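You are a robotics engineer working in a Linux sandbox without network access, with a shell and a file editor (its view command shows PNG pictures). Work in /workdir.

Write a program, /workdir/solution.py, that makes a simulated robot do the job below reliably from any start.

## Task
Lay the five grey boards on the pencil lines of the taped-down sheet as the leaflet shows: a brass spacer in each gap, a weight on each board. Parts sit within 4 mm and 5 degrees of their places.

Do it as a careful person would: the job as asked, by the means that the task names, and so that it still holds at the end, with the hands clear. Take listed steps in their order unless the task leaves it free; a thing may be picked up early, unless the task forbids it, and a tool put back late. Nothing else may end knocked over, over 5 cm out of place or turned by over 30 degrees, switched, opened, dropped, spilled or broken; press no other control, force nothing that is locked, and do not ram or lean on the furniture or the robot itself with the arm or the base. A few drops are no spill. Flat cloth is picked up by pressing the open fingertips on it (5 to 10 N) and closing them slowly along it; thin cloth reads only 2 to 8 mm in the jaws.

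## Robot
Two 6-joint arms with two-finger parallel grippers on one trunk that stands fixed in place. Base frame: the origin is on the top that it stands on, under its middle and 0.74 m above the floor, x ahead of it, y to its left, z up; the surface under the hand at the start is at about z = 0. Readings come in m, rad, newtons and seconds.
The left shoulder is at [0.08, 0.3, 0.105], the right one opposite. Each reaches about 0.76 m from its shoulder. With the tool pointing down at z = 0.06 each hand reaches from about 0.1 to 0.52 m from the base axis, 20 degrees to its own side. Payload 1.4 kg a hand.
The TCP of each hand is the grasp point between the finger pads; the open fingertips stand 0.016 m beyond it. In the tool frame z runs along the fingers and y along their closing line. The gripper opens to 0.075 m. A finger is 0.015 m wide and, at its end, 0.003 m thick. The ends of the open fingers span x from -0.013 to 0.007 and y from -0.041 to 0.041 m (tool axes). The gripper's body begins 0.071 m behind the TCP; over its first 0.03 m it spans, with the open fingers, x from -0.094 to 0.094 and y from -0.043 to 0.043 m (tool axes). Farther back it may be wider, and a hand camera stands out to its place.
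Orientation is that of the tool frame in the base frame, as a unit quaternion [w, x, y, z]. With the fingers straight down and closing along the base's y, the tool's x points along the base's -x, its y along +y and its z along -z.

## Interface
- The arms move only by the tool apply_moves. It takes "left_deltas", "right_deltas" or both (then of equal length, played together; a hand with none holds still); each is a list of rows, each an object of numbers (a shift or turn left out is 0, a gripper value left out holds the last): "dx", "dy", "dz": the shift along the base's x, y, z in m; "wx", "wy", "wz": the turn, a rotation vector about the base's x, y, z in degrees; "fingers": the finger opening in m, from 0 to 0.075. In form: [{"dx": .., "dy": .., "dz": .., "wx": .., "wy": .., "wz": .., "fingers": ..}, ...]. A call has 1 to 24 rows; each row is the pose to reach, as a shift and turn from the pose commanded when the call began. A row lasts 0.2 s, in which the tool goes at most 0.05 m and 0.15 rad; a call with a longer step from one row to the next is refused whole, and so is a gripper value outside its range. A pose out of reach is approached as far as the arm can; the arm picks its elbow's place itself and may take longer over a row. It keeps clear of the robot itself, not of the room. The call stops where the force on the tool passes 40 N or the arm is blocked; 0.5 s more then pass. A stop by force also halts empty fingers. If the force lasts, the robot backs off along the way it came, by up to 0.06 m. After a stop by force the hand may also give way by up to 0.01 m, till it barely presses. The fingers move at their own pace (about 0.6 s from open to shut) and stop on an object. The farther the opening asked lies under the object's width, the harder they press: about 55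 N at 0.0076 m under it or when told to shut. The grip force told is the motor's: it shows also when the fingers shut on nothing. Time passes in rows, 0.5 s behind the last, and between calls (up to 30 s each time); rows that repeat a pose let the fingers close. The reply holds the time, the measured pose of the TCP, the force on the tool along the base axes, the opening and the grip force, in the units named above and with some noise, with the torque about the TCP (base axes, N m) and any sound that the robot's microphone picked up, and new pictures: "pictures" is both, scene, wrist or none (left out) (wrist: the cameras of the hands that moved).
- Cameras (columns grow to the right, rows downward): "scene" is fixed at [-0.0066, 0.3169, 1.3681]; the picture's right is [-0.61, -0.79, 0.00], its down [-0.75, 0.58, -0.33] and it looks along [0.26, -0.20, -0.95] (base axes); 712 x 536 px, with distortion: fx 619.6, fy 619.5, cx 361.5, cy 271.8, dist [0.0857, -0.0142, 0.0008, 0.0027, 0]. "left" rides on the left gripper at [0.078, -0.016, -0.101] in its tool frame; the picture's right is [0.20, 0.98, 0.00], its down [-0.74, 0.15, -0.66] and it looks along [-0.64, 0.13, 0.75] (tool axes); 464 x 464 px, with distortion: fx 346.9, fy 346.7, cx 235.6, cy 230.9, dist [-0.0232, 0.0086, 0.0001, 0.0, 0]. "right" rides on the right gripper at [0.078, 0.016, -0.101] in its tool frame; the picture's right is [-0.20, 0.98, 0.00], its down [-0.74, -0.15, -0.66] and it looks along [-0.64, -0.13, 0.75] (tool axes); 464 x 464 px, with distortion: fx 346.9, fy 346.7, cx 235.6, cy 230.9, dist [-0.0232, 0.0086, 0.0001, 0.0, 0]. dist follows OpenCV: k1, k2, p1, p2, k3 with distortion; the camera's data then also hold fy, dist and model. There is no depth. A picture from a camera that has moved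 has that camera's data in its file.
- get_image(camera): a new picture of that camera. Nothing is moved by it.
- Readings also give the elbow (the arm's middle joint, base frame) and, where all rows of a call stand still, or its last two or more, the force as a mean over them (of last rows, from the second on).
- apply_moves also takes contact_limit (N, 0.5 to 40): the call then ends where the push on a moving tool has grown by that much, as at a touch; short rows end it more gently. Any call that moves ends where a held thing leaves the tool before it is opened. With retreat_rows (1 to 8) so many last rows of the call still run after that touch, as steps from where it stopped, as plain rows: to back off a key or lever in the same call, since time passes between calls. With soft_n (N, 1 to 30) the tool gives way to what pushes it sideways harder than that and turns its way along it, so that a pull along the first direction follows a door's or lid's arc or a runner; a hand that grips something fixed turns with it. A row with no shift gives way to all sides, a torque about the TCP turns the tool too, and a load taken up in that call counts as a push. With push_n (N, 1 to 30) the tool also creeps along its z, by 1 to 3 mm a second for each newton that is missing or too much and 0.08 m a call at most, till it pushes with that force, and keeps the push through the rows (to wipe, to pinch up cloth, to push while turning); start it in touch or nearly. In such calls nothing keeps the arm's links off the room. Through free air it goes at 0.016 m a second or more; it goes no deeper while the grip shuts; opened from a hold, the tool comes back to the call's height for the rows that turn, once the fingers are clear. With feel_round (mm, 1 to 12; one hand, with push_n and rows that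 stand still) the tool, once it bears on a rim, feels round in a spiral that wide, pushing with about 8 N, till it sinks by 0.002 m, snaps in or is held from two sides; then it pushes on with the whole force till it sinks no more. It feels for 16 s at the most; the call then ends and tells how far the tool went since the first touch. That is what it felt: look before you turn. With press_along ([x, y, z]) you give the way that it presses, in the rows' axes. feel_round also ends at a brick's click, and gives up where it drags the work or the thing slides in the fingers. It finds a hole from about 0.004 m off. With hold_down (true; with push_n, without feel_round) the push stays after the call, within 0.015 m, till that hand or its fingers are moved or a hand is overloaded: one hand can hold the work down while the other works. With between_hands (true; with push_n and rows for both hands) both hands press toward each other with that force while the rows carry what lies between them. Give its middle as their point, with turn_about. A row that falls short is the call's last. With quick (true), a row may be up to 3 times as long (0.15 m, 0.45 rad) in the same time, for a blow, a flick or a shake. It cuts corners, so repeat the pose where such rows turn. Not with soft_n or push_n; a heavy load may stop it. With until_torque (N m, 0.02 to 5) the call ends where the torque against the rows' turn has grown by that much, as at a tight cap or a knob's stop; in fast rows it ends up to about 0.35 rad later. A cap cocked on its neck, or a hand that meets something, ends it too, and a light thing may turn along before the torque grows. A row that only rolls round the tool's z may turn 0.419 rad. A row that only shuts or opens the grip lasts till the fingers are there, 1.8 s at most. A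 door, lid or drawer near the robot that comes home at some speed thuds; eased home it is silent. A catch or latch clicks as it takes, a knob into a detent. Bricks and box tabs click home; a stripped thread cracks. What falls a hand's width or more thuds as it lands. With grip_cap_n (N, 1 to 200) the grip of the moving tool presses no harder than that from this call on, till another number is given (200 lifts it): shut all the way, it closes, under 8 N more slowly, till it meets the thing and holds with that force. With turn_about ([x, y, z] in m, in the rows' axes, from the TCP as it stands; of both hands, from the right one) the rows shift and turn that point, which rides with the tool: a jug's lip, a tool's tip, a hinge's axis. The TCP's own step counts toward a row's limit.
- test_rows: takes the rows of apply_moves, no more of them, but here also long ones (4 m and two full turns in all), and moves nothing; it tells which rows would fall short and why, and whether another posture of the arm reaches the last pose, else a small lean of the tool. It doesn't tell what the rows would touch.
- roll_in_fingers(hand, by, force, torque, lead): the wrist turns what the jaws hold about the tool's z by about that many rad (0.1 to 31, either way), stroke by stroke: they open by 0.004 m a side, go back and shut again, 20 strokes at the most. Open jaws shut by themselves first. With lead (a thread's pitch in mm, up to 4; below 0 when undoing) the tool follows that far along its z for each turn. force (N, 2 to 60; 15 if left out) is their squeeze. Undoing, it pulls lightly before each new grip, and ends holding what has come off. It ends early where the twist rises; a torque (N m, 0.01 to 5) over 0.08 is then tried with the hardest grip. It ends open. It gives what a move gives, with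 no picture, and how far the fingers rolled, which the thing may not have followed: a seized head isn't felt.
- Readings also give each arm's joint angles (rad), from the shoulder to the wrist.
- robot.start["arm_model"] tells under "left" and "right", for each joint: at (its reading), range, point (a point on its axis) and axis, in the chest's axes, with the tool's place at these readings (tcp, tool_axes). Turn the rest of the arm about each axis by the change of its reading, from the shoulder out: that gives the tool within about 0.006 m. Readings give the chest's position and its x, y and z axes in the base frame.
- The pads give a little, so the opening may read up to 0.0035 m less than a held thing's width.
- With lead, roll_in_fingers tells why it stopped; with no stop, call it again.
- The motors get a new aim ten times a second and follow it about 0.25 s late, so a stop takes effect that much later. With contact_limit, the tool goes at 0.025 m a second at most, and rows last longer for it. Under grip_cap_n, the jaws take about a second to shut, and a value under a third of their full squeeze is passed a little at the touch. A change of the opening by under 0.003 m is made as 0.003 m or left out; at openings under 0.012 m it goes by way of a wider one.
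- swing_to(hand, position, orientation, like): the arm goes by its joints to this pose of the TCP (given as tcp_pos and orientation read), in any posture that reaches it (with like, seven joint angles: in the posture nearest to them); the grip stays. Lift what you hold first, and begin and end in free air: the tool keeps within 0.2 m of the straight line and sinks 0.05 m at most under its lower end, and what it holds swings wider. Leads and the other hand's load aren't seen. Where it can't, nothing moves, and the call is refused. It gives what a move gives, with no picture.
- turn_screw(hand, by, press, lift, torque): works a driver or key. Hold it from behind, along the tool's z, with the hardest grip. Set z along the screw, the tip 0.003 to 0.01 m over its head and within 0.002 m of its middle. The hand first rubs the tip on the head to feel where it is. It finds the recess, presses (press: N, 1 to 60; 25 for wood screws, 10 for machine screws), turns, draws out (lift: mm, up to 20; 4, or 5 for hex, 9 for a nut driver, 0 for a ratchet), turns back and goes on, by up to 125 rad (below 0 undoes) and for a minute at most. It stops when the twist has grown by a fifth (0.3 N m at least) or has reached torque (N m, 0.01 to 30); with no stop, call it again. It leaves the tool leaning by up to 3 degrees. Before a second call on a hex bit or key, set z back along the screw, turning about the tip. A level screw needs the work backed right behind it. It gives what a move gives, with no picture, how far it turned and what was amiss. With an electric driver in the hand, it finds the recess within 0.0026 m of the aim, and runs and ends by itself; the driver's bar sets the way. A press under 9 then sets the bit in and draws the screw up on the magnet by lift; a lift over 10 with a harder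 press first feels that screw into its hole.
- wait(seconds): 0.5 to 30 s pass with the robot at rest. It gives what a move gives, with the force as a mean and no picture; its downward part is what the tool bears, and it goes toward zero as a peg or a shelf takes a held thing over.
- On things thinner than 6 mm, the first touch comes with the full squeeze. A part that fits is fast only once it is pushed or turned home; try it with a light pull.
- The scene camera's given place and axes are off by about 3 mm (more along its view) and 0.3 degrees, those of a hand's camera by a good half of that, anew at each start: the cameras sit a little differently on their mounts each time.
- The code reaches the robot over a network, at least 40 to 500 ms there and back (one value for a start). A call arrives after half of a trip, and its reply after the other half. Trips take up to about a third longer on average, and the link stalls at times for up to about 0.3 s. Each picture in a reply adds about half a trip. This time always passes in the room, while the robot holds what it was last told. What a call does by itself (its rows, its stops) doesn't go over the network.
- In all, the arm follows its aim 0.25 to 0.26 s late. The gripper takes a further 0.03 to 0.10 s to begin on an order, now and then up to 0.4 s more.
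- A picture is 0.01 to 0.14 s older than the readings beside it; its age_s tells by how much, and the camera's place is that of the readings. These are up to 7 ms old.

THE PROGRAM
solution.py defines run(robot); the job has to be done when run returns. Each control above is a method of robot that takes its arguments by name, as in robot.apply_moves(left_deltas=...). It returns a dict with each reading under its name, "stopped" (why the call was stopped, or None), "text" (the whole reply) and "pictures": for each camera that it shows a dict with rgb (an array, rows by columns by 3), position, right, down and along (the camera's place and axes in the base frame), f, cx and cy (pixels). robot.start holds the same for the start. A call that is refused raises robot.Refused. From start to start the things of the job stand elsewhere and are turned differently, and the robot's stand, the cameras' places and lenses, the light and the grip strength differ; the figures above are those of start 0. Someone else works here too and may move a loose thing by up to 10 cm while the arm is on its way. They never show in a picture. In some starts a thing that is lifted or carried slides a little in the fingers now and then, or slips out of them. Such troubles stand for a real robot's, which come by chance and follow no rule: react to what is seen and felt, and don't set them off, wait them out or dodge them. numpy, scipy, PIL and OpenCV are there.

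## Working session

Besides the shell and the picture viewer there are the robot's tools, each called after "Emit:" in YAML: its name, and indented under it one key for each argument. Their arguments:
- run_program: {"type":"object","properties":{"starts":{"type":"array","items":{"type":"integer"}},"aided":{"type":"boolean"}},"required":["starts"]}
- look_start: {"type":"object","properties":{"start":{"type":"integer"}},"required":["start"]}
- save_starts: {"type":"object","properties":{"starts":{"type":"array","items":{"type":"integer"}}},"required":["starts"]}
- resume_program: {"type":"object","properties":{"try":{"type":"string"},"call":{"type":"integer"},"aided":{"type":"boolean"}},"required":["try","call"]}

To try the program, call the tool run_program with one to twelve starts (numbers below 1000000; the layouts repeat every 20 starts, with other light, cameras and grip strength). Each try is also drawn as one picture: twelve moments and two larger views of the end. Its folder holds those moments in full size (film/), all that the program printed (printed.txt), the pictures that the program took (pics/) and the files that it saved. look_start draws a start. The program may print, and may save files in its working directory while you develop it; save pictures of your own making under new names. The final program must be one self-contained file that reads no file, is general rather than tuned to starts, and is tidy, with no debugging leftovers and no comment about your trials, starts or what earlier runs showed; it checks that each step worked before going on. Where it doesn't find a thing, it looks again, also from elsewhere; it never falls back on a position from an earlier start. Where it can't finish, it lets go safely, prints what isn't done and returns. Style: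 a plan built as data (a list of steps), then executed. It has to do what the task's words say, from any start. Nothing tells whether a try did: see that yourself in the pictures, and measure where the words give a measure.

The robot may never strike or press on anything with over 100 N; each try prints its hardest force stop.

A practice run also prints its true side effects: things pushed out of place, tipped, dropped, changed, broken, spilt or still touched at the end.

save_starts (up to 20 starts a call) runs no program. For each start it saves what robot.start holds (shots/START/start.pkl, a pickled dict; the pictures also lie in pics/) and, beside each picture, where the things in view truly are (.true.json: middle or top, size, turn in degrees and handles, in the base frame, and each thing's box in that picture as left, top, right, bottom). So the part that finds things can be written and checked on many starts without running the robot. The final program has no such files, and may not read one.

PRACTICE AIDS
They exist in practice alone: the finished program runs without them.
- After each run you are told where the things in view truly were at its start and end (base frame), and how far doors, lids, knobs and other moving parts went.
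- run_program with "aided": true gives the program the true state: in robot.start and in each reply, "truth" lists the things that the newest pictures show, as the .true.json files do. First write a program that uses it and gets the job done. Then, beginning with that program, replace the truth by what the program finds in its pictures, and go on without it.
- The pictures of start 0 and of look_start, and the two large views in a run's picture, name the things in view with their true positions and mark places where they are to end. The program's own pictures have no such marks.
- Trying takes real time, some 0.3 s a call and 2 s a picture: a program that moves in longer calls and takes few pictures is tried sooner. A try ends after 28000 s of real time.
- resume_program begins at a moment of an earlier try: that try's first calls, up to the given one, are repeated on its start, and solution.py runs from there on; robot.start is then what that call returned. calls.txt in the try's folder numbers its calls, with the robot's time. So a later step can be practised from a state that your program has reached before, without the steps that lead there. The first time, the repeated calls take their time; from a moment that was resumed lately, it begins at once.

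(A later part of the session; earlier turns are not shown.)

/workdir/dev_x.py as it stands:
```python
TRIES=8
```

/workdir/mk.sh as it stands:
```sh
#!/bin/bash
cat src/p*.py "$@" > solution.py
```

```bash
cd /workdir && cat src/p3_room.py; cat ev.py dl.py dev_log.py
```

```text
# ---------------------------------------------------------------- shapes

@dataclass
class Solid:
    """An upright box or cylinder in a thing's frame; `size` is x, y (or diameter) and height."""
    size: tuple
    bottom: float = 0.0
    round: bool = False
    stuff: str = ""
    bevel: float = 0.0

    @cached_property
    def corners(self):
        x, y, height = self.size
        ring = (about(Z, np.arange(24) * 15 * DEG) @ X * x / 2 if self.round
                else grid([-x / 2, x / 2], [-y / 2, y / 2], [0]))
        return np.vstack([ring + self.bottom * Z, ring + (self.bottom + height) * Z])

    @cached_property
    def kernel(self):
        """The corners of what is left when the surface is taken off as deep as the bevel."""
        return Solid(np.array(self.size) - 2 * self.bevel, self.bottom + self.bevel, self.round).corners

    def distance(self, points):
        beyond = np.abs(points - (self.bottom + self.size[2] / 2) * Z) - np.array(self.size) / 2
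        if self.round:
            beyond[..., :2] = (length(points[..., :2]) - self.size[0] / 2)[..., None] - [0, 1]
        return length(np.maximum(beyond, 0)) + np.minimum(beyond.max(-1), 0)


# Cross-sections of a finger: tool z, inner and outer face (from the pad), back and front edge.
FINGER = np.array([[16, 0, 3.2, -7.5, 6.5], [-13, 0.5, 8.5, -25, 6.5],
                   [-50, 3, 27, -68, 6], [-66, 4, 28, -88, 6]]) * MM
# Balls round the rest of the hand: tool x, y, z and radius.
HAND_BALLS = np.vstack([
    grid([-0.079, -0.056, -0.032, -0.009], np.linspace(-0.035, 0.035, 4), [-0.083], [0.016]),
    grid([-0.044], [0], [-0.115, -0.145, -0.175], [0.036]),
    [[0.02, 0, -0.112, 0.02], [0.05, 0, -0.112, 0.02]],
    grid([0.086], [-0.016, 0.016], [-0.11], [0.022])])


def finger_hulls(width):
    """Corners of convex pieces that make up the two fingers."""
    for sign in (-1, 1):
        sections = [grid([back, front], sign * (width / 2 + np.array([inner, outer])), [z])
                    for z, inner, outer, back, front in FINGER]
        yield from (np.vstack(pair) for pair in zip(sections, sections[1:]))


def hand_balls(width):
    """Balls (x, y, z, radius) on the hand; the farther from the tips, the more margin."""
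    balls = [HAND_BALLS]
    for z in np.array([16, 7, -3, -13, -25, -37, -50, -66]) * MM:
        inner, outer, back, front = (np.interp(-z, -FINGER[:, 0], c) for c in FINGER.T[1:])
        across = np.linspace(back, front, int((front - back) / 0.016) + 2)
        faces = width / 2 + np.array([inner, outer])
        balls.append(grid(across, np.r_[-faces, faces], [z], [0.04 * (FINGER[0, 0] - z)]))
    return np.vstack(balls)


def balls_on(hulls):
    """Points (x, y, z, 0) on the corners of hulls and midway between them."""
    corners = [hull[::len(hull) // 16 + 1] for hull in hulls]
    points = np.vstack([(hull[:, None] + hull)[np.triu_indices(len(hull))] / 2 for hull in corners])
    cells = np.unique(np.rint(points / 0.012), axis=0, return_index=True)[1]
    return np.c_[points[cells], np.zeros(len(cells))]


# ---------------------------------------------------------------- the room

SHEET_HEIGHT, PAPER, MAT = 0.012, 0.29, 0.32
MAT_BLOCK = Solid((MAT, MAT, 0.1), -0.1)
# The table's edges as seen from the sheet; walls and shelves may stand at the far and left ones.
TABLE_NEAR, TABLE_FAR, TABLE_LEFT = -0.44, 0.375, 0.55
WALL_BLOCK = Solid((2, 2, 2), -1)
STAND_POST = Solid((0.08, 0.08, 1.4), round=True)
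ARM_COLUMN = Solid((0.11, 0.11, 0.15), round=True)
CELL, ROOM_CORNER, ROOM_CELLS = 0.01, np.array([-0.15, -0.75, 0.055]), (105, 151, 30)
LOW_CLUTTER, TALL_CLUTTER = 0.13, 0.3
TOUCH = 1000


class Room:
    """What the arms have to keep clear of: known things, and space not yet seen to be free."""

    def __init__(self, sheet, arms, white=None):
        self.sheet, self.things = sheet, []
        self.white = white  # the paper's colour in the scene camera's pictures
        self.fixed = [(sheet, MAT_BLOCK), (np.eye(4), STAND_POST)]
        self.fixed += [(sheet @ shift(TABLE_FAR + 1, 0, 0), WALL_BLOCK),
                       (sheet @ shift(0, TABLE_LEFT + 1.02, 0), WALL_BLOCK)]
        self.fixed += [(arm.foot, ARM_COLUMN) for arm in arms]
        cells = ROOM_CORNER + CELL * grid(*map(np.arange, ROOM_CELLS))
        beyond = carried(inverse(sheet), cells)[:, 0] > MAT / 2
        low = cells[:, 2] < np.where(beyond, TALL_CLUTTER, LOW_CLUTTER)
        self.full = (low & (self.ground(cells) == 0)).reshape(ROOM_CELLS)

    def ground(self, points):
        """The height of the table or the sheet under points."""
        return SHEET_HEIGHT * (np.abs(carried(inverse(self.sheet), points)[..., :2]).max(-1) < MAT / 2)

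    def clear_away(self, free):
        """Take cells out of the unseen space, and with them all that would float above them."""
        self.full[self.full] = ~free
        self.full = np.logical_and.accumulate(self.full, axis=2)
        self.__dict__.pop("depth", None)

    @property
    def unseen(self):
        return ROOM_CORNER + CELL * np.argwhere(self.full)

    @cached_property
    def depth(self):
        """How deep each cell lies in unseen space (below zero: how far from it)."""
        return CELL * np.where(self.full, ndimage.distance_transform_edt(self.full) - 0.5,
                               0.5 - ndimage.distance_transform_edt(~self.full))

    def clearance(self, points, ignore=None):
        """How far points keep from the table and from all that is known."""
        solids = self.fixed + [(thing.pose, solid) for thing in self.things
                               if thing is not ignore for solid in thing.kind.solids]
        least = points[..., 2].copy()
        low, high = points.min(-2), points.max(-2)
        for frame, solid in solids:
            place = frame[:3, 3]
            near = length(place - np.clip(place, low, high)) < length(solid.size) + 0.06
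            away = solid.distance(carried(inverse(frame), points[near]))
            least[near] = np.minimum(least[near], away)
        return least

    def intrusion(self, points, radii):
        """How far sets of balls reach into unseen space, with a margin."""
        cells = np.moveaxis((points - ROOM_CORNER) / CELL, -1, 0)
        depth = ndimage.map_coordinates(self.depth, cells, order=1, mode="nearest")
        under = np.maximum(ROOM_CORNER[2] - 0.03 - points[..., 2], 0)
        return np.maximum(depth - under + radii + 0.006, 0).max(-1)

    def risk(self, arm, joints, width, load=None, ignore=None, margin=0.02, floor=0.0):
        """A cost for each of some postures; it is over TOUCH where the arm would touch something."""
        balls = hand_balls(width) if load is None else np.vstack([hand_balls(width), load])
        tools, places, _ = forward(arm.side, arm.true_joints(joints, 0.0, arm.errors))
        places = carried(arm.stand(arm.errors), places)
        shoulder, elbow, knuckle = (places[:, None, i] for i in (1, 2, 3))
        points = carried(arm.stand(arm.errors) @ tools, balls[:, :3])
        other_arm = carried(arm.foot, forward(arm.side, rest_posture(arm))[1][1:3]) * [1, -1, 1]
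        arms = np.minimum(from_segment(points, shoulder, elbow) - 0.04,
                          from_segment(points, *other_arm) - 0.06) - balls[:, 3]
        forearm = knuckle + np.linspace(0, 1, 6)[:, None] * (elbow - knuckle)
        points, radii = np.hstack([points, forearm]), np.r_[balls[:, 3], [0.04] * 6]
        away = self.clearance(points, ignore) - radii
        tips = np.r_[balls[:, 2] > -0.02, [False] * 6]
        gaps = np.stack([away[:, tips].min(1) / (0.4 * margin), away[:, ~tips].min(1) / margin,
                         arms.min(1) / 0.035])
        lowness = np.maximum(floor - (points[..., 2] - radii).min(1), 0)
        return ((20 * np.clip(1 - gaps, 0, 2) ** 2).sum(0) + TOUCH * (gaps.min(0) < 0)
                + 1000 * (self.intrusion(points, radii) + lowness))


# ---------------------------------------------------------------- ways through the room

def raised(arm, joints, rise):
    """A posture above this one; the tool tilts and draws in as far as reach demands."""
    tool = arm.tool_at(joints)
    out = unit((tool[:3, 3] - arm.foot[:3, 3]) * [1, 1, 0])
    tilt, back = grid(np.arange(0, 61, 6) * DEG, np.arange(0, 0.16, 0.02)).T
    steps = np.hstack([np.outer(tilt, np.cross(out, Z)), rise * Z - np.outer(back, out)])
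    postures, room = arm.solve(nudged(tool, steps))
    return postures[np.argmin(tilt + 8 * back + 100 * (room < 0.05))] if room.max() > 0.05 else joints


def best_way(room, arm, goal, width):
    """The lowest clear path of joint readings to a posture, and its cost."""
    load = balls_on(arm.holding.hulls(inverse(arm.tool))) if arm.holding else None
    ends = np.array([arm.joints, goal])
    heights = arm.tool_at(ends)[:, 2, 3]

    def risk(joints):
        return room.risk(arm, joints, width, load, arm.holding, floor=0.05)

    at_ends, options = risk(ends), []
    for level in (0, 0.085, 0.115, 0.15, 0.2, 0.26, 0.33):
        if level and level <= heights.min():
            continue
        above = [raised(arm, joints, level - height) if level > height else joints
                 for joints, height in zip(ends, heights)]
        for detour in ([], [rest_posture(arm, 20 * DEG)]):
            corners = np.array([ends[0], above[0], *detour, above[1], goal])
            samples = np.vstack([np.linspace(a, b, int(np.abs(b - a).max() / 0.04) + 2)
                                 for a, b in zip(corners, corners[1:])])
            risks = risk(samples)
            excused = at_ends * np.exp(-(length(samples[:, None] - ends) / 0.25) ** 4)
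            excess = np.maximum(risks - excused.max(1), 0).max()
            steps = length(np.diff(corners, axis=0))
            options.append((excess + risks.mean() + 10 * level + 5 * len(detour), corners[1:][steps > 0]))
            if excess < 5:
                break
        if options[-1][0] < 10 * level + 1:
            break
    return min(options, key=lambda option: option[0])


def travel(room, arm, goal, fingers=None):
    cost, path = best_way(room, arm, goal, max(arm.width, fingers or 0))
    if cost > 0.9 * TOUCH:
        raise NoWay(f"the {arm.name} arm has no clear way")
    if len(path):
        arm.follow(path, fingers=fingers)


def rest_posture(arm, bearing=75 * DEG):
    """The arm drawn in, with the hand high and turned out to its own side."""
    outward = about(Z, bearing * arm.side)
    return backward(arm.side, pose(outward @ about(Y, -25 * DEG) @ DOWN, outward @ [0.2, 0, 0.23]))[0]


# compact events: ev.py run [from] [to]
import sys,re
run=sys.argv[1]; a=int(sys.argv[2]) if len(sys.argv)>2 else 0; b=int(sys.argv[3]) if len(sys.argv)>3 else 10**9
out=''
for l in open(f'runs/{run}/events.txt'):
    m=re.match(r'\s*(\d+)\s+(\d+) (.*)',l)
    if not m:
        if 'Error' in l or 'Trouble' in l: out+=' !!'+l.strip()[:150]
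        continue
    n,t,x=int(m[1]),m[2],m[3].strip()
    if not a<=n<=b or x.startswith('calibrated'): continue
    if x.startswith('ADVANCE'): w=x.split(); out+=f'\n{n} {w[1][:2]}{w[2][:2] if w[2][0]!="(" else ""}{x.split("(")[1][:1].upper()}:'
    elif x.startswith('MOVE'): m=re.match(r'.*\[(.*)\] (\w)\w+ cost (\d+) tilt (\d+) w (\S+) (\w)',x); out+=f' {m[2].upper()}c{m[3]}t{m[4]}w{float(m[5])*1e3:.0f}{"" if m[6]=="f" else ">"}'
    elif x.startswith('fit'):
        m=re.match(r'fit (\w)\w+ .*? \[(\d+).*?\] (\S+) \[(.*)\] \[(.*)\]',x); d=[float(v) for v in m[4].split()]; r=[float(v) for v in m[5].split()]
        out+=f' {m[1]}{m[2]}({m[3][1:]},{sum(v*v for v in d)**.5:.0f}mm,{sum(v*v for v in r)**.5:.0f}°)'
    elif x.startswith('picked'): out+=f' w{float(x.split()[-1])*1e3:.1f}'
    elif x.startswith('pushed'): out+=' push'+x.split()[1][0].upper()+re.sub(r'[ .]','',x[x.index('['):x.index(']')+1]).replace('-0','0')+'t'+x.split('tilt ')[1].split()[0]
    elif x=='put': out+=' put'
    elif x.startswith('=>'): out+=' =>'+x[8:]
    elif x.startswith('PRINT'): out+=' !'+x.split(': ',1)[-1][:70]
    elif x.startswith('stock'): out+=' stock%d'%(len(x.split())-2)
    elif x.startswith('REVIEW'): out+=f'\n{n} REVIEW'
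    elif x.startswith(('STOP','TEXT')): out+=f' <{n} '+x[:int(sys.argv[4]) if len(sys.argv)>4 else 110]+'>'
    else: out+=' '+x[:100]
print(out)
import pickle,glob,json,time,sys
for _f in sorted(glob.glob('/workdir/src/p*.py')): exec(compile(open(_f).read(),_f,'exec'))
import lib0
from lib0 import sheetof
from plot import scatter
np.set_printoptions(precision=2,suppress=True,linewidth=170)
def alltruth(n):
    out=[]
    for f in glob.glob(f'/workdir/shots/{n%20}/pics/*.true.json'):
        for t in json.load(open(f))['things']:
            if not any(o['name']==t['name'] and length(np.array(o['centre'])-t['centre'])<0.004 for o in out): out.append(t)
    return out
SHEETS=[(.375,.06),(.375,.16),(.375,.16),(.375,.16),(.325,.01),(.375,.26),(.225,.16),(.325,.21),(.375,.06),(.375,.06),(.375,.01),(.375,.26),(.375,.06),(.375,.26),(.375,.16),(.375,.06),(.275,.11),(.275,.21),(.325,.06),(.375,.26)]
def toworld(sheet,n): return sheet@inverse(shift(*SHEETS[n%20],SHEET_HEIGHT))
def mkview(e,white=None):
    p=dict(e['picture'],rgb=cv2.imdecode(e['picture']['rgb'],1)); v=View(p,e['camera'],e['white'] if white is None else white,e['hand']); v.tag=e['tag']; v.name=e['name']; v.e=e; return v
class FakeRobot:
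    def __init__(s,n): s.start=pickle.load(open(f'/workdir/shots/{n%20}/start.pkl','rb'))
def mkarms(n,d=None):
    arms=[Arm(FakeRobot(n),k) for k in('left','right')]
    for a in arms:
        if d and a.name in d: a.errors=d[a.name]['errors']; a.nominal_mount=d[a.name]['mount']; a.white=d[a.name]['white']
    return arms
def loadrun(run):
    d=pickle.load(open(f'/workdir/runs/{run}/data.pkl','rb')); n=int(run.split('start')[1]); V=[]
    for e in d['views']:
        if e['tag']=='cal': continue
        v=mkview(e)
        if e['name']=='scene': v=mkview(e,paper_white(v,d['sheet'])); v.doubt=0.005
        V.append(v)
    W=toworld(d['sheet'],n); T=alltruth(n)
    for t in T: t['at']=carried(W,t['centre'])
    return d,V,T
def show(v,gamma=0.75): return (255*np.clip(v.smooth*0.9,0,1)**gamma).astype(np.uint8)
RUNS=[f'007_start{n}' for n in (0,1,3,5,10,11,12,13,16,18)]
KN={'grey floor board':FLOOR,'long wall board':LONG_WALL,'short wall board':SHORT_WALL,'brass spacer':SPACER,'large iron weight':LARGE_WEIGHT,'small iron weight':SMALL_WEIGHT}
KK={k.name:k for k in KN.values()}
def bbmid(th):
    c=np.vstack([s.corners for s in th.kind.solids]); return carried(th.pose,(c.min(0)+c.max(0))/2)
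def overlay(v,things,ctr=None,half=60,z=3,col=(255,0,0)):
    c=np.array([232,232.]) if ctr is None else v.project(ctr); x0,y0=(c-half).round()
    A=np.array([[z,0,(-x0+.5)*z-.5],[0,z,(-y0+.5)*z-.5]]); im=cv2.warpAffine(show(v),A,(int(2*half*z),)*2,flags=cv2.INTER_CUBIC)
    for th in things:
        for st,rows in outline(v,th.kind,th.pose,2).items():
            for u in v.project(rows[:,:3])@A[:,:2].T+A[:,2]: cv2.circle(im,tuple(np.rint(u*16).astype(int)),14,col,-1,cv2.LINE_AA,4)
    return im
def compare(things,T):
    used=set(); out=[]
    for t in T:
        if t['name'] not in KN: continue
        c=[th for th in things if th.kind is KN[t['name']] and length(bbmid(th)-t['at'])<0.03]
        if not c: out.append(f"MISS {t['name']} {t['centre']}"); continue
        th=c[0]; used.add(th); e=(bbmid(th)-t['at'])*1e3; tilt=np.degrees(np.arccos(min(1,abs(th.pose[2,2]) if th.kind.stuff=='card' else th.pose[2,2])))
        if length(e)>4 or abs(tilt-t['tilt'])>8: out.append(f"{th.kind.name} {e.round(1)} {round(tilt)} {t['tilt']}")
    for th in things:
        if th not in used: out.append(f"EXTRA {th.kind.name} {(th.middle*1e3).round()}")
    return '; '.join(out)
def heightmap(room,things=()):
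    h=np.zeros(ROOM_CELLS[:2]); ij=np.rint((room.unseen-ROOM_CORNER)/CELL).astype(int); np.maximum.at(h,(ij[:,0],ij[:,1]),room.unseen[:,2])
    im=cv2.applyColorMap(np.clip(h/0.3*255,0,255).astype(np.uint8),cv2.COLORMAP_TURBO)[::-1,::-1,::-1]; im=cv2.resize(im,None,fx=3,fy=3,interpolation=cv2.INTER_NEAREST).copy()
    px=lambda P:np.rint(np.c_[(ROOM_CELLS[1]-.5-(P[:,1]-ROOM_CORNER[1])/CELL)*3,(ROOM_CELLS[0]-.5-(P[:,0]-ROOM_CORNER[0])/CELL)*3]).astype(np.int32)
    cv2.polylines(im,[px(carried(room.sheet,rectangle(MAT,MAT)))],True,(255,255,255))
    for th in room.things: cv2.polylines(im,[cv2.convexHull(px(np.vstack(th.hulls())))],True,(255,255,0))
    return im
def runtruth(d,upto=10**9):
    out=[]
    for e in d['views'][:upto]:
        for t in e['truth'] or []:
            if not any(o['name']==t['name'] and length(np.array(o['centre'])-t['centre'])<0.004 for o in out): out.append(dict(t))
    return out
def firstsurvey(run):
    d=pickle.load(open(f'/workdir/runs/{run}/data.pkl','rb')); n=int(run.split('start')[1]); E=d['views']
    i0=max(i for i,e in enumerate(E) if e['tag']=='calibrate')+1; i1=i0+1
    while i1<len(E) and E[i1]['tag']=='look_round': i1+=1
    sc=mkview(E[i0]); sc=mkview(E[i0],paper_white(sc,d['sheet'])); sc.doubt=0.005
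    T=runtruth(d,i1); W=toworld(d['sheet'],n)
    for t in T: t['at']=carried(W,t['centre'])
    V=[mkview(e) for e in E[i0+1:i1]]
    for i,v in enumerate(V): v.index=i0+1+i
    return d,sc,V,T
_D={}
def data(run):
    if run not in _D: _D[run]=pickle.load(open(f'/workdir/runs/{run}/data.pkl','rb'))
    return _D[run]
def rview(run,i):
    d=data(run); e=d['views'][i]; v=mkview(e); v.index=i; v.run=run
    if 'drift' in e: v.camera=inverse(e['drift'])@v.camera
    v.W=toworld(d['sheet'],int(run.split('start')[1])); return v
def truething(v,kind,near):
    c=[t for t in v.e['truth'] if KN.get(t['name']) is kind]
    if not c: return None
    t=min(c,key=lambda t:length(carried(v.W,t['centre'])-near)); at=carried(v.W,t['centre'])
    if length(at-near)>0.03: return None
    R=v.W[:3,:3]@about(Z,(t['yaw']+90)*DEG)
    if kind is FLOOR and t['tilt']>60: R=R@about(X,90*DEG)
    th=Thing(kind,pose(R)); th.pose[:3,3]+=at-bbmid(th); th.t=t; return th
def jobat(run,call):
    """offline job restored at the checkpoint nearest to a call"""
    d=data(run); n=int(run.split('start')[1]); k=min(d['points'],key=lambda c:abs(c-call)); p=pickle.loads(d['points'][k]); job=Job(FakeRobot(n))
    for a,e,(pic,free) in zip(job.arms,p['arms'],p['sights']):
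        a.__dict__.update(e); a.sight=View(dict(pic,rgb=np.zeros((464,464,3),np.uint8)),np.eye(4)); a.sight.free=np.unpackbits(free)[:464*464].reshape(464,464)>0
    job.room=Room(p['sheet'],job.arms,p['white']); job.room.full=np.unpackbits(p['full'])[:job.room.full.size].reshape(ROOM_CELLS)>0
    job.room.things=[Thing(KK[nm],*e) for nm,*e in p['things']]; job.layout=Layout(p['sheet']); job.layout.parts={PLAN[k]:job.room.things[i] for k,i in p['parts'].items()}
    return job
def listing(room): return '; '.join('%s %s t%.0f'%(t.kind.name[0]+t.kind.name.split()[-1][:2],(t.middle*1e3).round(),np.arccos(min(1,abs(t.pose[2,2])))/DEG) for t in room.things)


import pickle, time, traceback
LOG=[]; EV=[]; STATE={}
def note(*a):
    EV.append(' '.join(str(x) for x in a)); open('events.txt','a').write('%5d %6.0f '%(STATE['robot'].n,STATE['robot'].t)+EV[-1]+'\n')
class Spy:
    def __init__(s,r): s.r=r; s.start=r.start; s.n=0; s.t=0; s.truth=None
    def __getattr__(s,k):
        if k.startswith('__'): raise AttributeError(k)
        f=getattr(s.r,k)
        if k=='Refused': return f
        def g(**kw):
            r=f(**kw); s.n+=1; s.t=r.get('t',s.t) or s.t
            if k=='get_image': s.truth=r.get('truth')
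            odd=[l for l in r['text'].split('\n') if not l.startswith(('t:','left_','right_','chest','left joints allow','right joints allow'))] if k!='get_image' else []
            if odd or r.get('stopped'): note('STOP' if r.get('stopped') else 'TEXT',r.get('stopped'),' | '.join(odd)[:400],r.get('left_width'),r.get('right_width'))
            s.last=r
            return r
        return g
    def __reduce__(s): return (int,())
def keep(v,arm=None):
    job=STATE.get('job'); v.index=len(LOG)
    LOG.append(dict(tag=STATE.get('tag'),picture=dict(v.picture,rgb=cv2.imencode('.png',v.picture['rgb'])[1]),camera=v.camera,hand=v.hand_hulls,name=arm.name if arm else 'scene',white=None if arm is None else arm.white,
      joints=None if arm is None else arm.joints,aim=None if arm is None else arm.aim,tool=None if arm is None else arm.tool,width=None if arm is None else arm.width,truth=STATE['robot'].truth,call=STATE['robot'].n,
      things=[(t.kind.name,t.pose.copy(),t.laid,arm is not None and t is arm.holding) for t in job.room.things] if job and job.room else []))
_vi=View.__init__
def _init(s,picture,camera,white=None,hand=(),doubt=2*MM): _vi(s,picture,camera,white,hand,doubt); s.hand_hulls=hand
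View.__init__=_init
_hv=hand_view
def hand_view(arm):
    v=_hv(arm); keep(v,arm); return v
_sv=scene_view
def scene_view(arms,white=None):
    v=_sv(arms,white); keep(v); LOG[-1]['white']=white; return v
def f1(v,k=1e3): return '['+' '.join('%.1f'%(x*k) for x in v)+']'
def wrap(name,after=None,tag=True):
    f=globals()[name]
    def g(*a,**k):
        old=STATE.get('tag')
        if tag: STATE['tag']=name
        try: r=f(*a,**k)
        finally: STATE['tag']=old
        if after: after(r,*a,**k)
        return r
    globals()[name]=g
def _fit(r,thing,views,spread,reach=0.012,pivot=None):
    if STATE.get('tag')=='locate' or STATE.get('tag')=='put' and (reach==0.005 or r[1]>0.55):
        d=difference(r[0],thing.pose); note('  fit',STATE['tag'],thing.kind.name,[v.index for v in views],'%.2f'%r[1],f1(d[3:]),f1(d[:3],1/DEG))
    STATE.setdefault('fits',[]).append((STATE.get('tag'),thing.kind.name,[v.index for v in views],thing.pose,r[0],r[1])) if STATE.get('tag') in('locate','put') else 0
wrap('fit',_fit,False)
def _sight(r,room,arm):
    LOG[-1]['drift']=r[1]
wrap('sight',_sight,False)
wrap('calibrate',lambda r,room,arm:note('calibrated',arm.name,len(LOG)))
wrap('look_round',lambda r,room,*a:note('stock',len(LOG),' '.join(sorted(t.kind.name[0]+t.kind.name.split()[-1][:2] for t in room.things))))
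wrap('best_move',lambda m,*a:note('MOVE',m.thing.kind.name,f1(m.thing.middle),m.arm.name,'cost %.0f'%m.cost,'tilt %.0f'%(np.arccos(min(1,-m.tool[2,2]))/DEG),'w',m.grip.width,'final' if m.final else 'relay'))
wrap('locate'); wrap('put',lambda r,room,arm,*a:note('  put')); wrap('pick',lambda r,room,m:note('  picked, width',m.arm.width)); wrap('push',lambda r,room,arm,thing,grip,out,end:note('  pushed',arm.name,out,'tilt %.0f'%(np.arccos(min(1,-r[2,2]))/DEG),'miss',f1(difference(r,end@grip.tool)[3:]),f1(difference(r,end@grip.tool)[:3],1/DEG)))
_ease=Arm.ease
def ease(s,tools,shake=1.8,rest=8,**o):
    _ease(s,tools,shake,rest,**o); STATE.setdefault('ease',[]).append((s.name,STATE.get('tag'),s.load,shake,rest,tools[-1],s.tool,s.postures(tools[-1]),s.joints,s.aim,s.trim.copy(),STATE['robot'].n))
Arm.ease=ease
_adv=Job.advance
def checkpoint(job):
    STATE.setdefault('points',{})[STATE['robot'].n]=pickle.dumps(dict(sheet=job.room.sheet,white=job.room.white,full=np.packbits(job.room.full),things=[(t.kind.name,t.pose,t.laid,t.measured) for t in job.room.things],looks=[PLAN.index(r) for r in job.looks],
        parts={PLAN.index(k):job.room.things.index(t) for k,t in job.layout.parts.items()},
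        arms=[{k:v for k,v in a.__dict__.items() if k not in('robot','sight','holding')} for a in job.arms],sights=[(dict(a.sight.picture,rgb=None),np.packbits(a.sight.free)) for a in job.arms]))
def advance(s,step,whim):
    checkpoint(s); note('ADVANCE',str(step)[4:]); _adv(s,step,whim)
    L=s.layout
    if step in L.parts:
        g=L.goal(step); d=difference(inverse(g)@nearest_like(L.parts[step],g),np.eye(4)); note('  => fault %.2f'%L.miss(step),f1(d[3:]),f1(d[:3],1/DEG))
Job.advance=advance
_rev=Job.review
def review(s):
    checkpoint(s); note('REVIEW'); _rev(s); note('flagged',*[PLAN.index(k) for k,t in s.layout.parts.items() if not t.laid])
Job.review=review
_print=print
def print(*a): note('PRINT',*a)
_ji=Job.__init__
def _jinit(s,robot): _ji(s,robot); STATE['job']=s
Job.__init__=_jinit
def restore(job,blob):
    d=pickle.loads(blob); KK={k.name:k for k in GRIPS}
    for a,e,(p,free) in zip(job.arms,d['arms'],d['sights']):
        a.__dict__.update(e); a.sight=View(dict(p,rgb=np.zeros((464,464,3),np.uint8)),np.eye(4)); a.sight.free=np.unpackbits(free)[:464*464].reshape(464,464)>0
    job.room=Room(d['sheet'],job.arms,d['white']); job.room.full=np.unpackbits(d['full'])[:job.room.full.size].reshape(ROOM_CELLS)>0
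    job.room.things=[Thing(KK[n],*e) for n,*e in d['things']]; job.looks={PLAN[w] for w in d['looks']}; job.layout=Layout(d['sheet']); job.layout.parts={PLAN[k]:job.room.things[i] for k,i in d['parts'].items()}
_tr=travel
def travel(room,arm,goal,fingers=None):
    try: _tr(room,arm,goal,fingers)
    except NoWay:
        note('NOWAY',arm.name,f1(arm.joints,1/DEG),f1(goal,1/DEG)); STATE.setdefault('noway',[]).append(dict(name=arm.name,joints=arm.joints,goal=goal,full=np.packbits(room.full),things=[(t.kind.name,t.pose,t.laid) for t in room.things],held=arm.held if arm.holding else None)); raise
RESUME=None; UPTO=None
_run=run
def run(robot):
    spy=STATE['robot']=Spy(robot)
    if UPTO: del PLAN[UPTO:]
    if RESUME:
        import base64,zlib; call,blob=min(RESUME.items(),key=lambda e:abs(e[0]-robot.start['t']))[1]; _ex=Job.execute; Job.execute=lambda s,plan:(restore(s,zlib.decompress(base64.b64decode(blob))),_ex(s,plan)); spy.n=call
        if not spy.start.get('pictures') or 'left' not in spy.start['pictures'] or 'right' not in spy.start['pictures']:
            fake=dict(right=[1,0,0],down=[0,1,0],along=[0,0,1],position=[0,0,0]); spy.start=dict(spy.start,pictures=dict(left=fake,right=fake))
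    try: _run(spy)
    except Exception: note('CRASH',traceback.format_exc()[-1500:]); _print('crash')
    finally:
        job=STATE['job']; note('END',len(LOG),'views')
        data=dict(views=LOG,noway=STATE.get('noway'),fits=STATE.get('fits'),ease=STATE.get('ease'),points=STATE.get('points'),sheet=job.room.sheet if job.room else None,things=[(t.kind.name,t.pose,t.laid) for t in job.room.things] if job.room else [])
        for a in job.arms: data[a.name]=dict(errors=a.errors,sightings=a.sightings,mount=a.nominal_mount,white=a.white)
        pickle.dump(data,open('data.pkl','wb'))
```

```bash
cd /workdir && ./mk.sh dev_log.py dev_x.py && python ev.py 019_start108 330 600; cat vf.py
```

```text
 p102(.85,0mm,0°) p103(.84,1mm,0°) put l104(.81,1mm,0°) => 0.39 [1.0 -0.1 0.2] [0.4 -0.1 0.2]
343 spL: Rc7t28w12 l106(.89,2mm,2°) w11.5 p108(.82,2mm,0°) p109(.82,1mm,0°) put l110(.69,2mm,1°) => 0.62 [1.5 0.1 0.4] [0.8 -0.7 0.4]
368 spR: Rc4t1w12 l112(.89,2mm,2°) w11.5 p114(.75,2mm,2°) p115(.73,1mm,1°) put l116(.84,1mm,4°) => 0.49 [-0.7 -0.0 0.4] [3.9 0.3 -0.0]
389 spN: Lc12t48w26 l118(.02,11mm,3°) !the spacer is not where it was thought to be stock14
406 spN: Rc84t35w26> l123(.92,1mm,2°) !the right fingers met something stock14 l129(.89,1mm,2°)
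433 spN: Rc84t35w26> l131(.89,1mm,2°) !the fingers did not get hold of the spacer stock14
456 spN: Rc83t28w26> l137(.87,1mm,2°) !the right hand is held up by something stock14 l143(.89,0mm,1°)
482 spN: Rc88t27w26> l145(.84,1mm,2°) !the right fingers met something stock14 l151(.88,0mm,0°)
510 spN: Rc85t43w26> l153(.91,2mm,5°) !the right hand is held up by something stock14
531 spN: Rc89t33w26> l159(.73,1mm,10°) !the right hand is held up by something stock14
551 spN: Rc88t42w26> l165(.91,2mm,2°) !the right hand is held up by something stock14
571 spN: Rc83t34w26> l171(.73,0mm,8°) !the right hand is held up by something !too many tries to lay spacer (near). !lay spacer (near), review the spacers, lay small weight (far), lay sma END 173 views
# vf.py run:view ... overlay of the logged fit
from dl import *
ims=[]
for a in sys.argv[1:]:
    run,i=a.split(':'); i=int(i); v=rview(run,i); F=[f for f in data(run)['fits'] if i in f[2]]
    th=[Thing(KK[f[1]],f[4] if f[0]=='locate' else inverse(v.e['drift'])@f[4]) for f in F[:1]]
    im=overlay(v,th,None,232,1); cv2.putText(im,f'{i} {F[0][5] if F else 0:.2f}',(5,20),0,0.6,(255,255,0),2); ims.append(cv2.resize(im,(380,380),interpolation=cv2.INTER_AREA))
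sheetof(ims,'v/a.png',4)
```

```bash
cd /workdir && python vf.py 019_start108:117 019_start108:118 019_start108:122 019_start108:123 019_start108:130 019_start108:131 019_start108:136 019_start108:137
```

```text
(no output)
```

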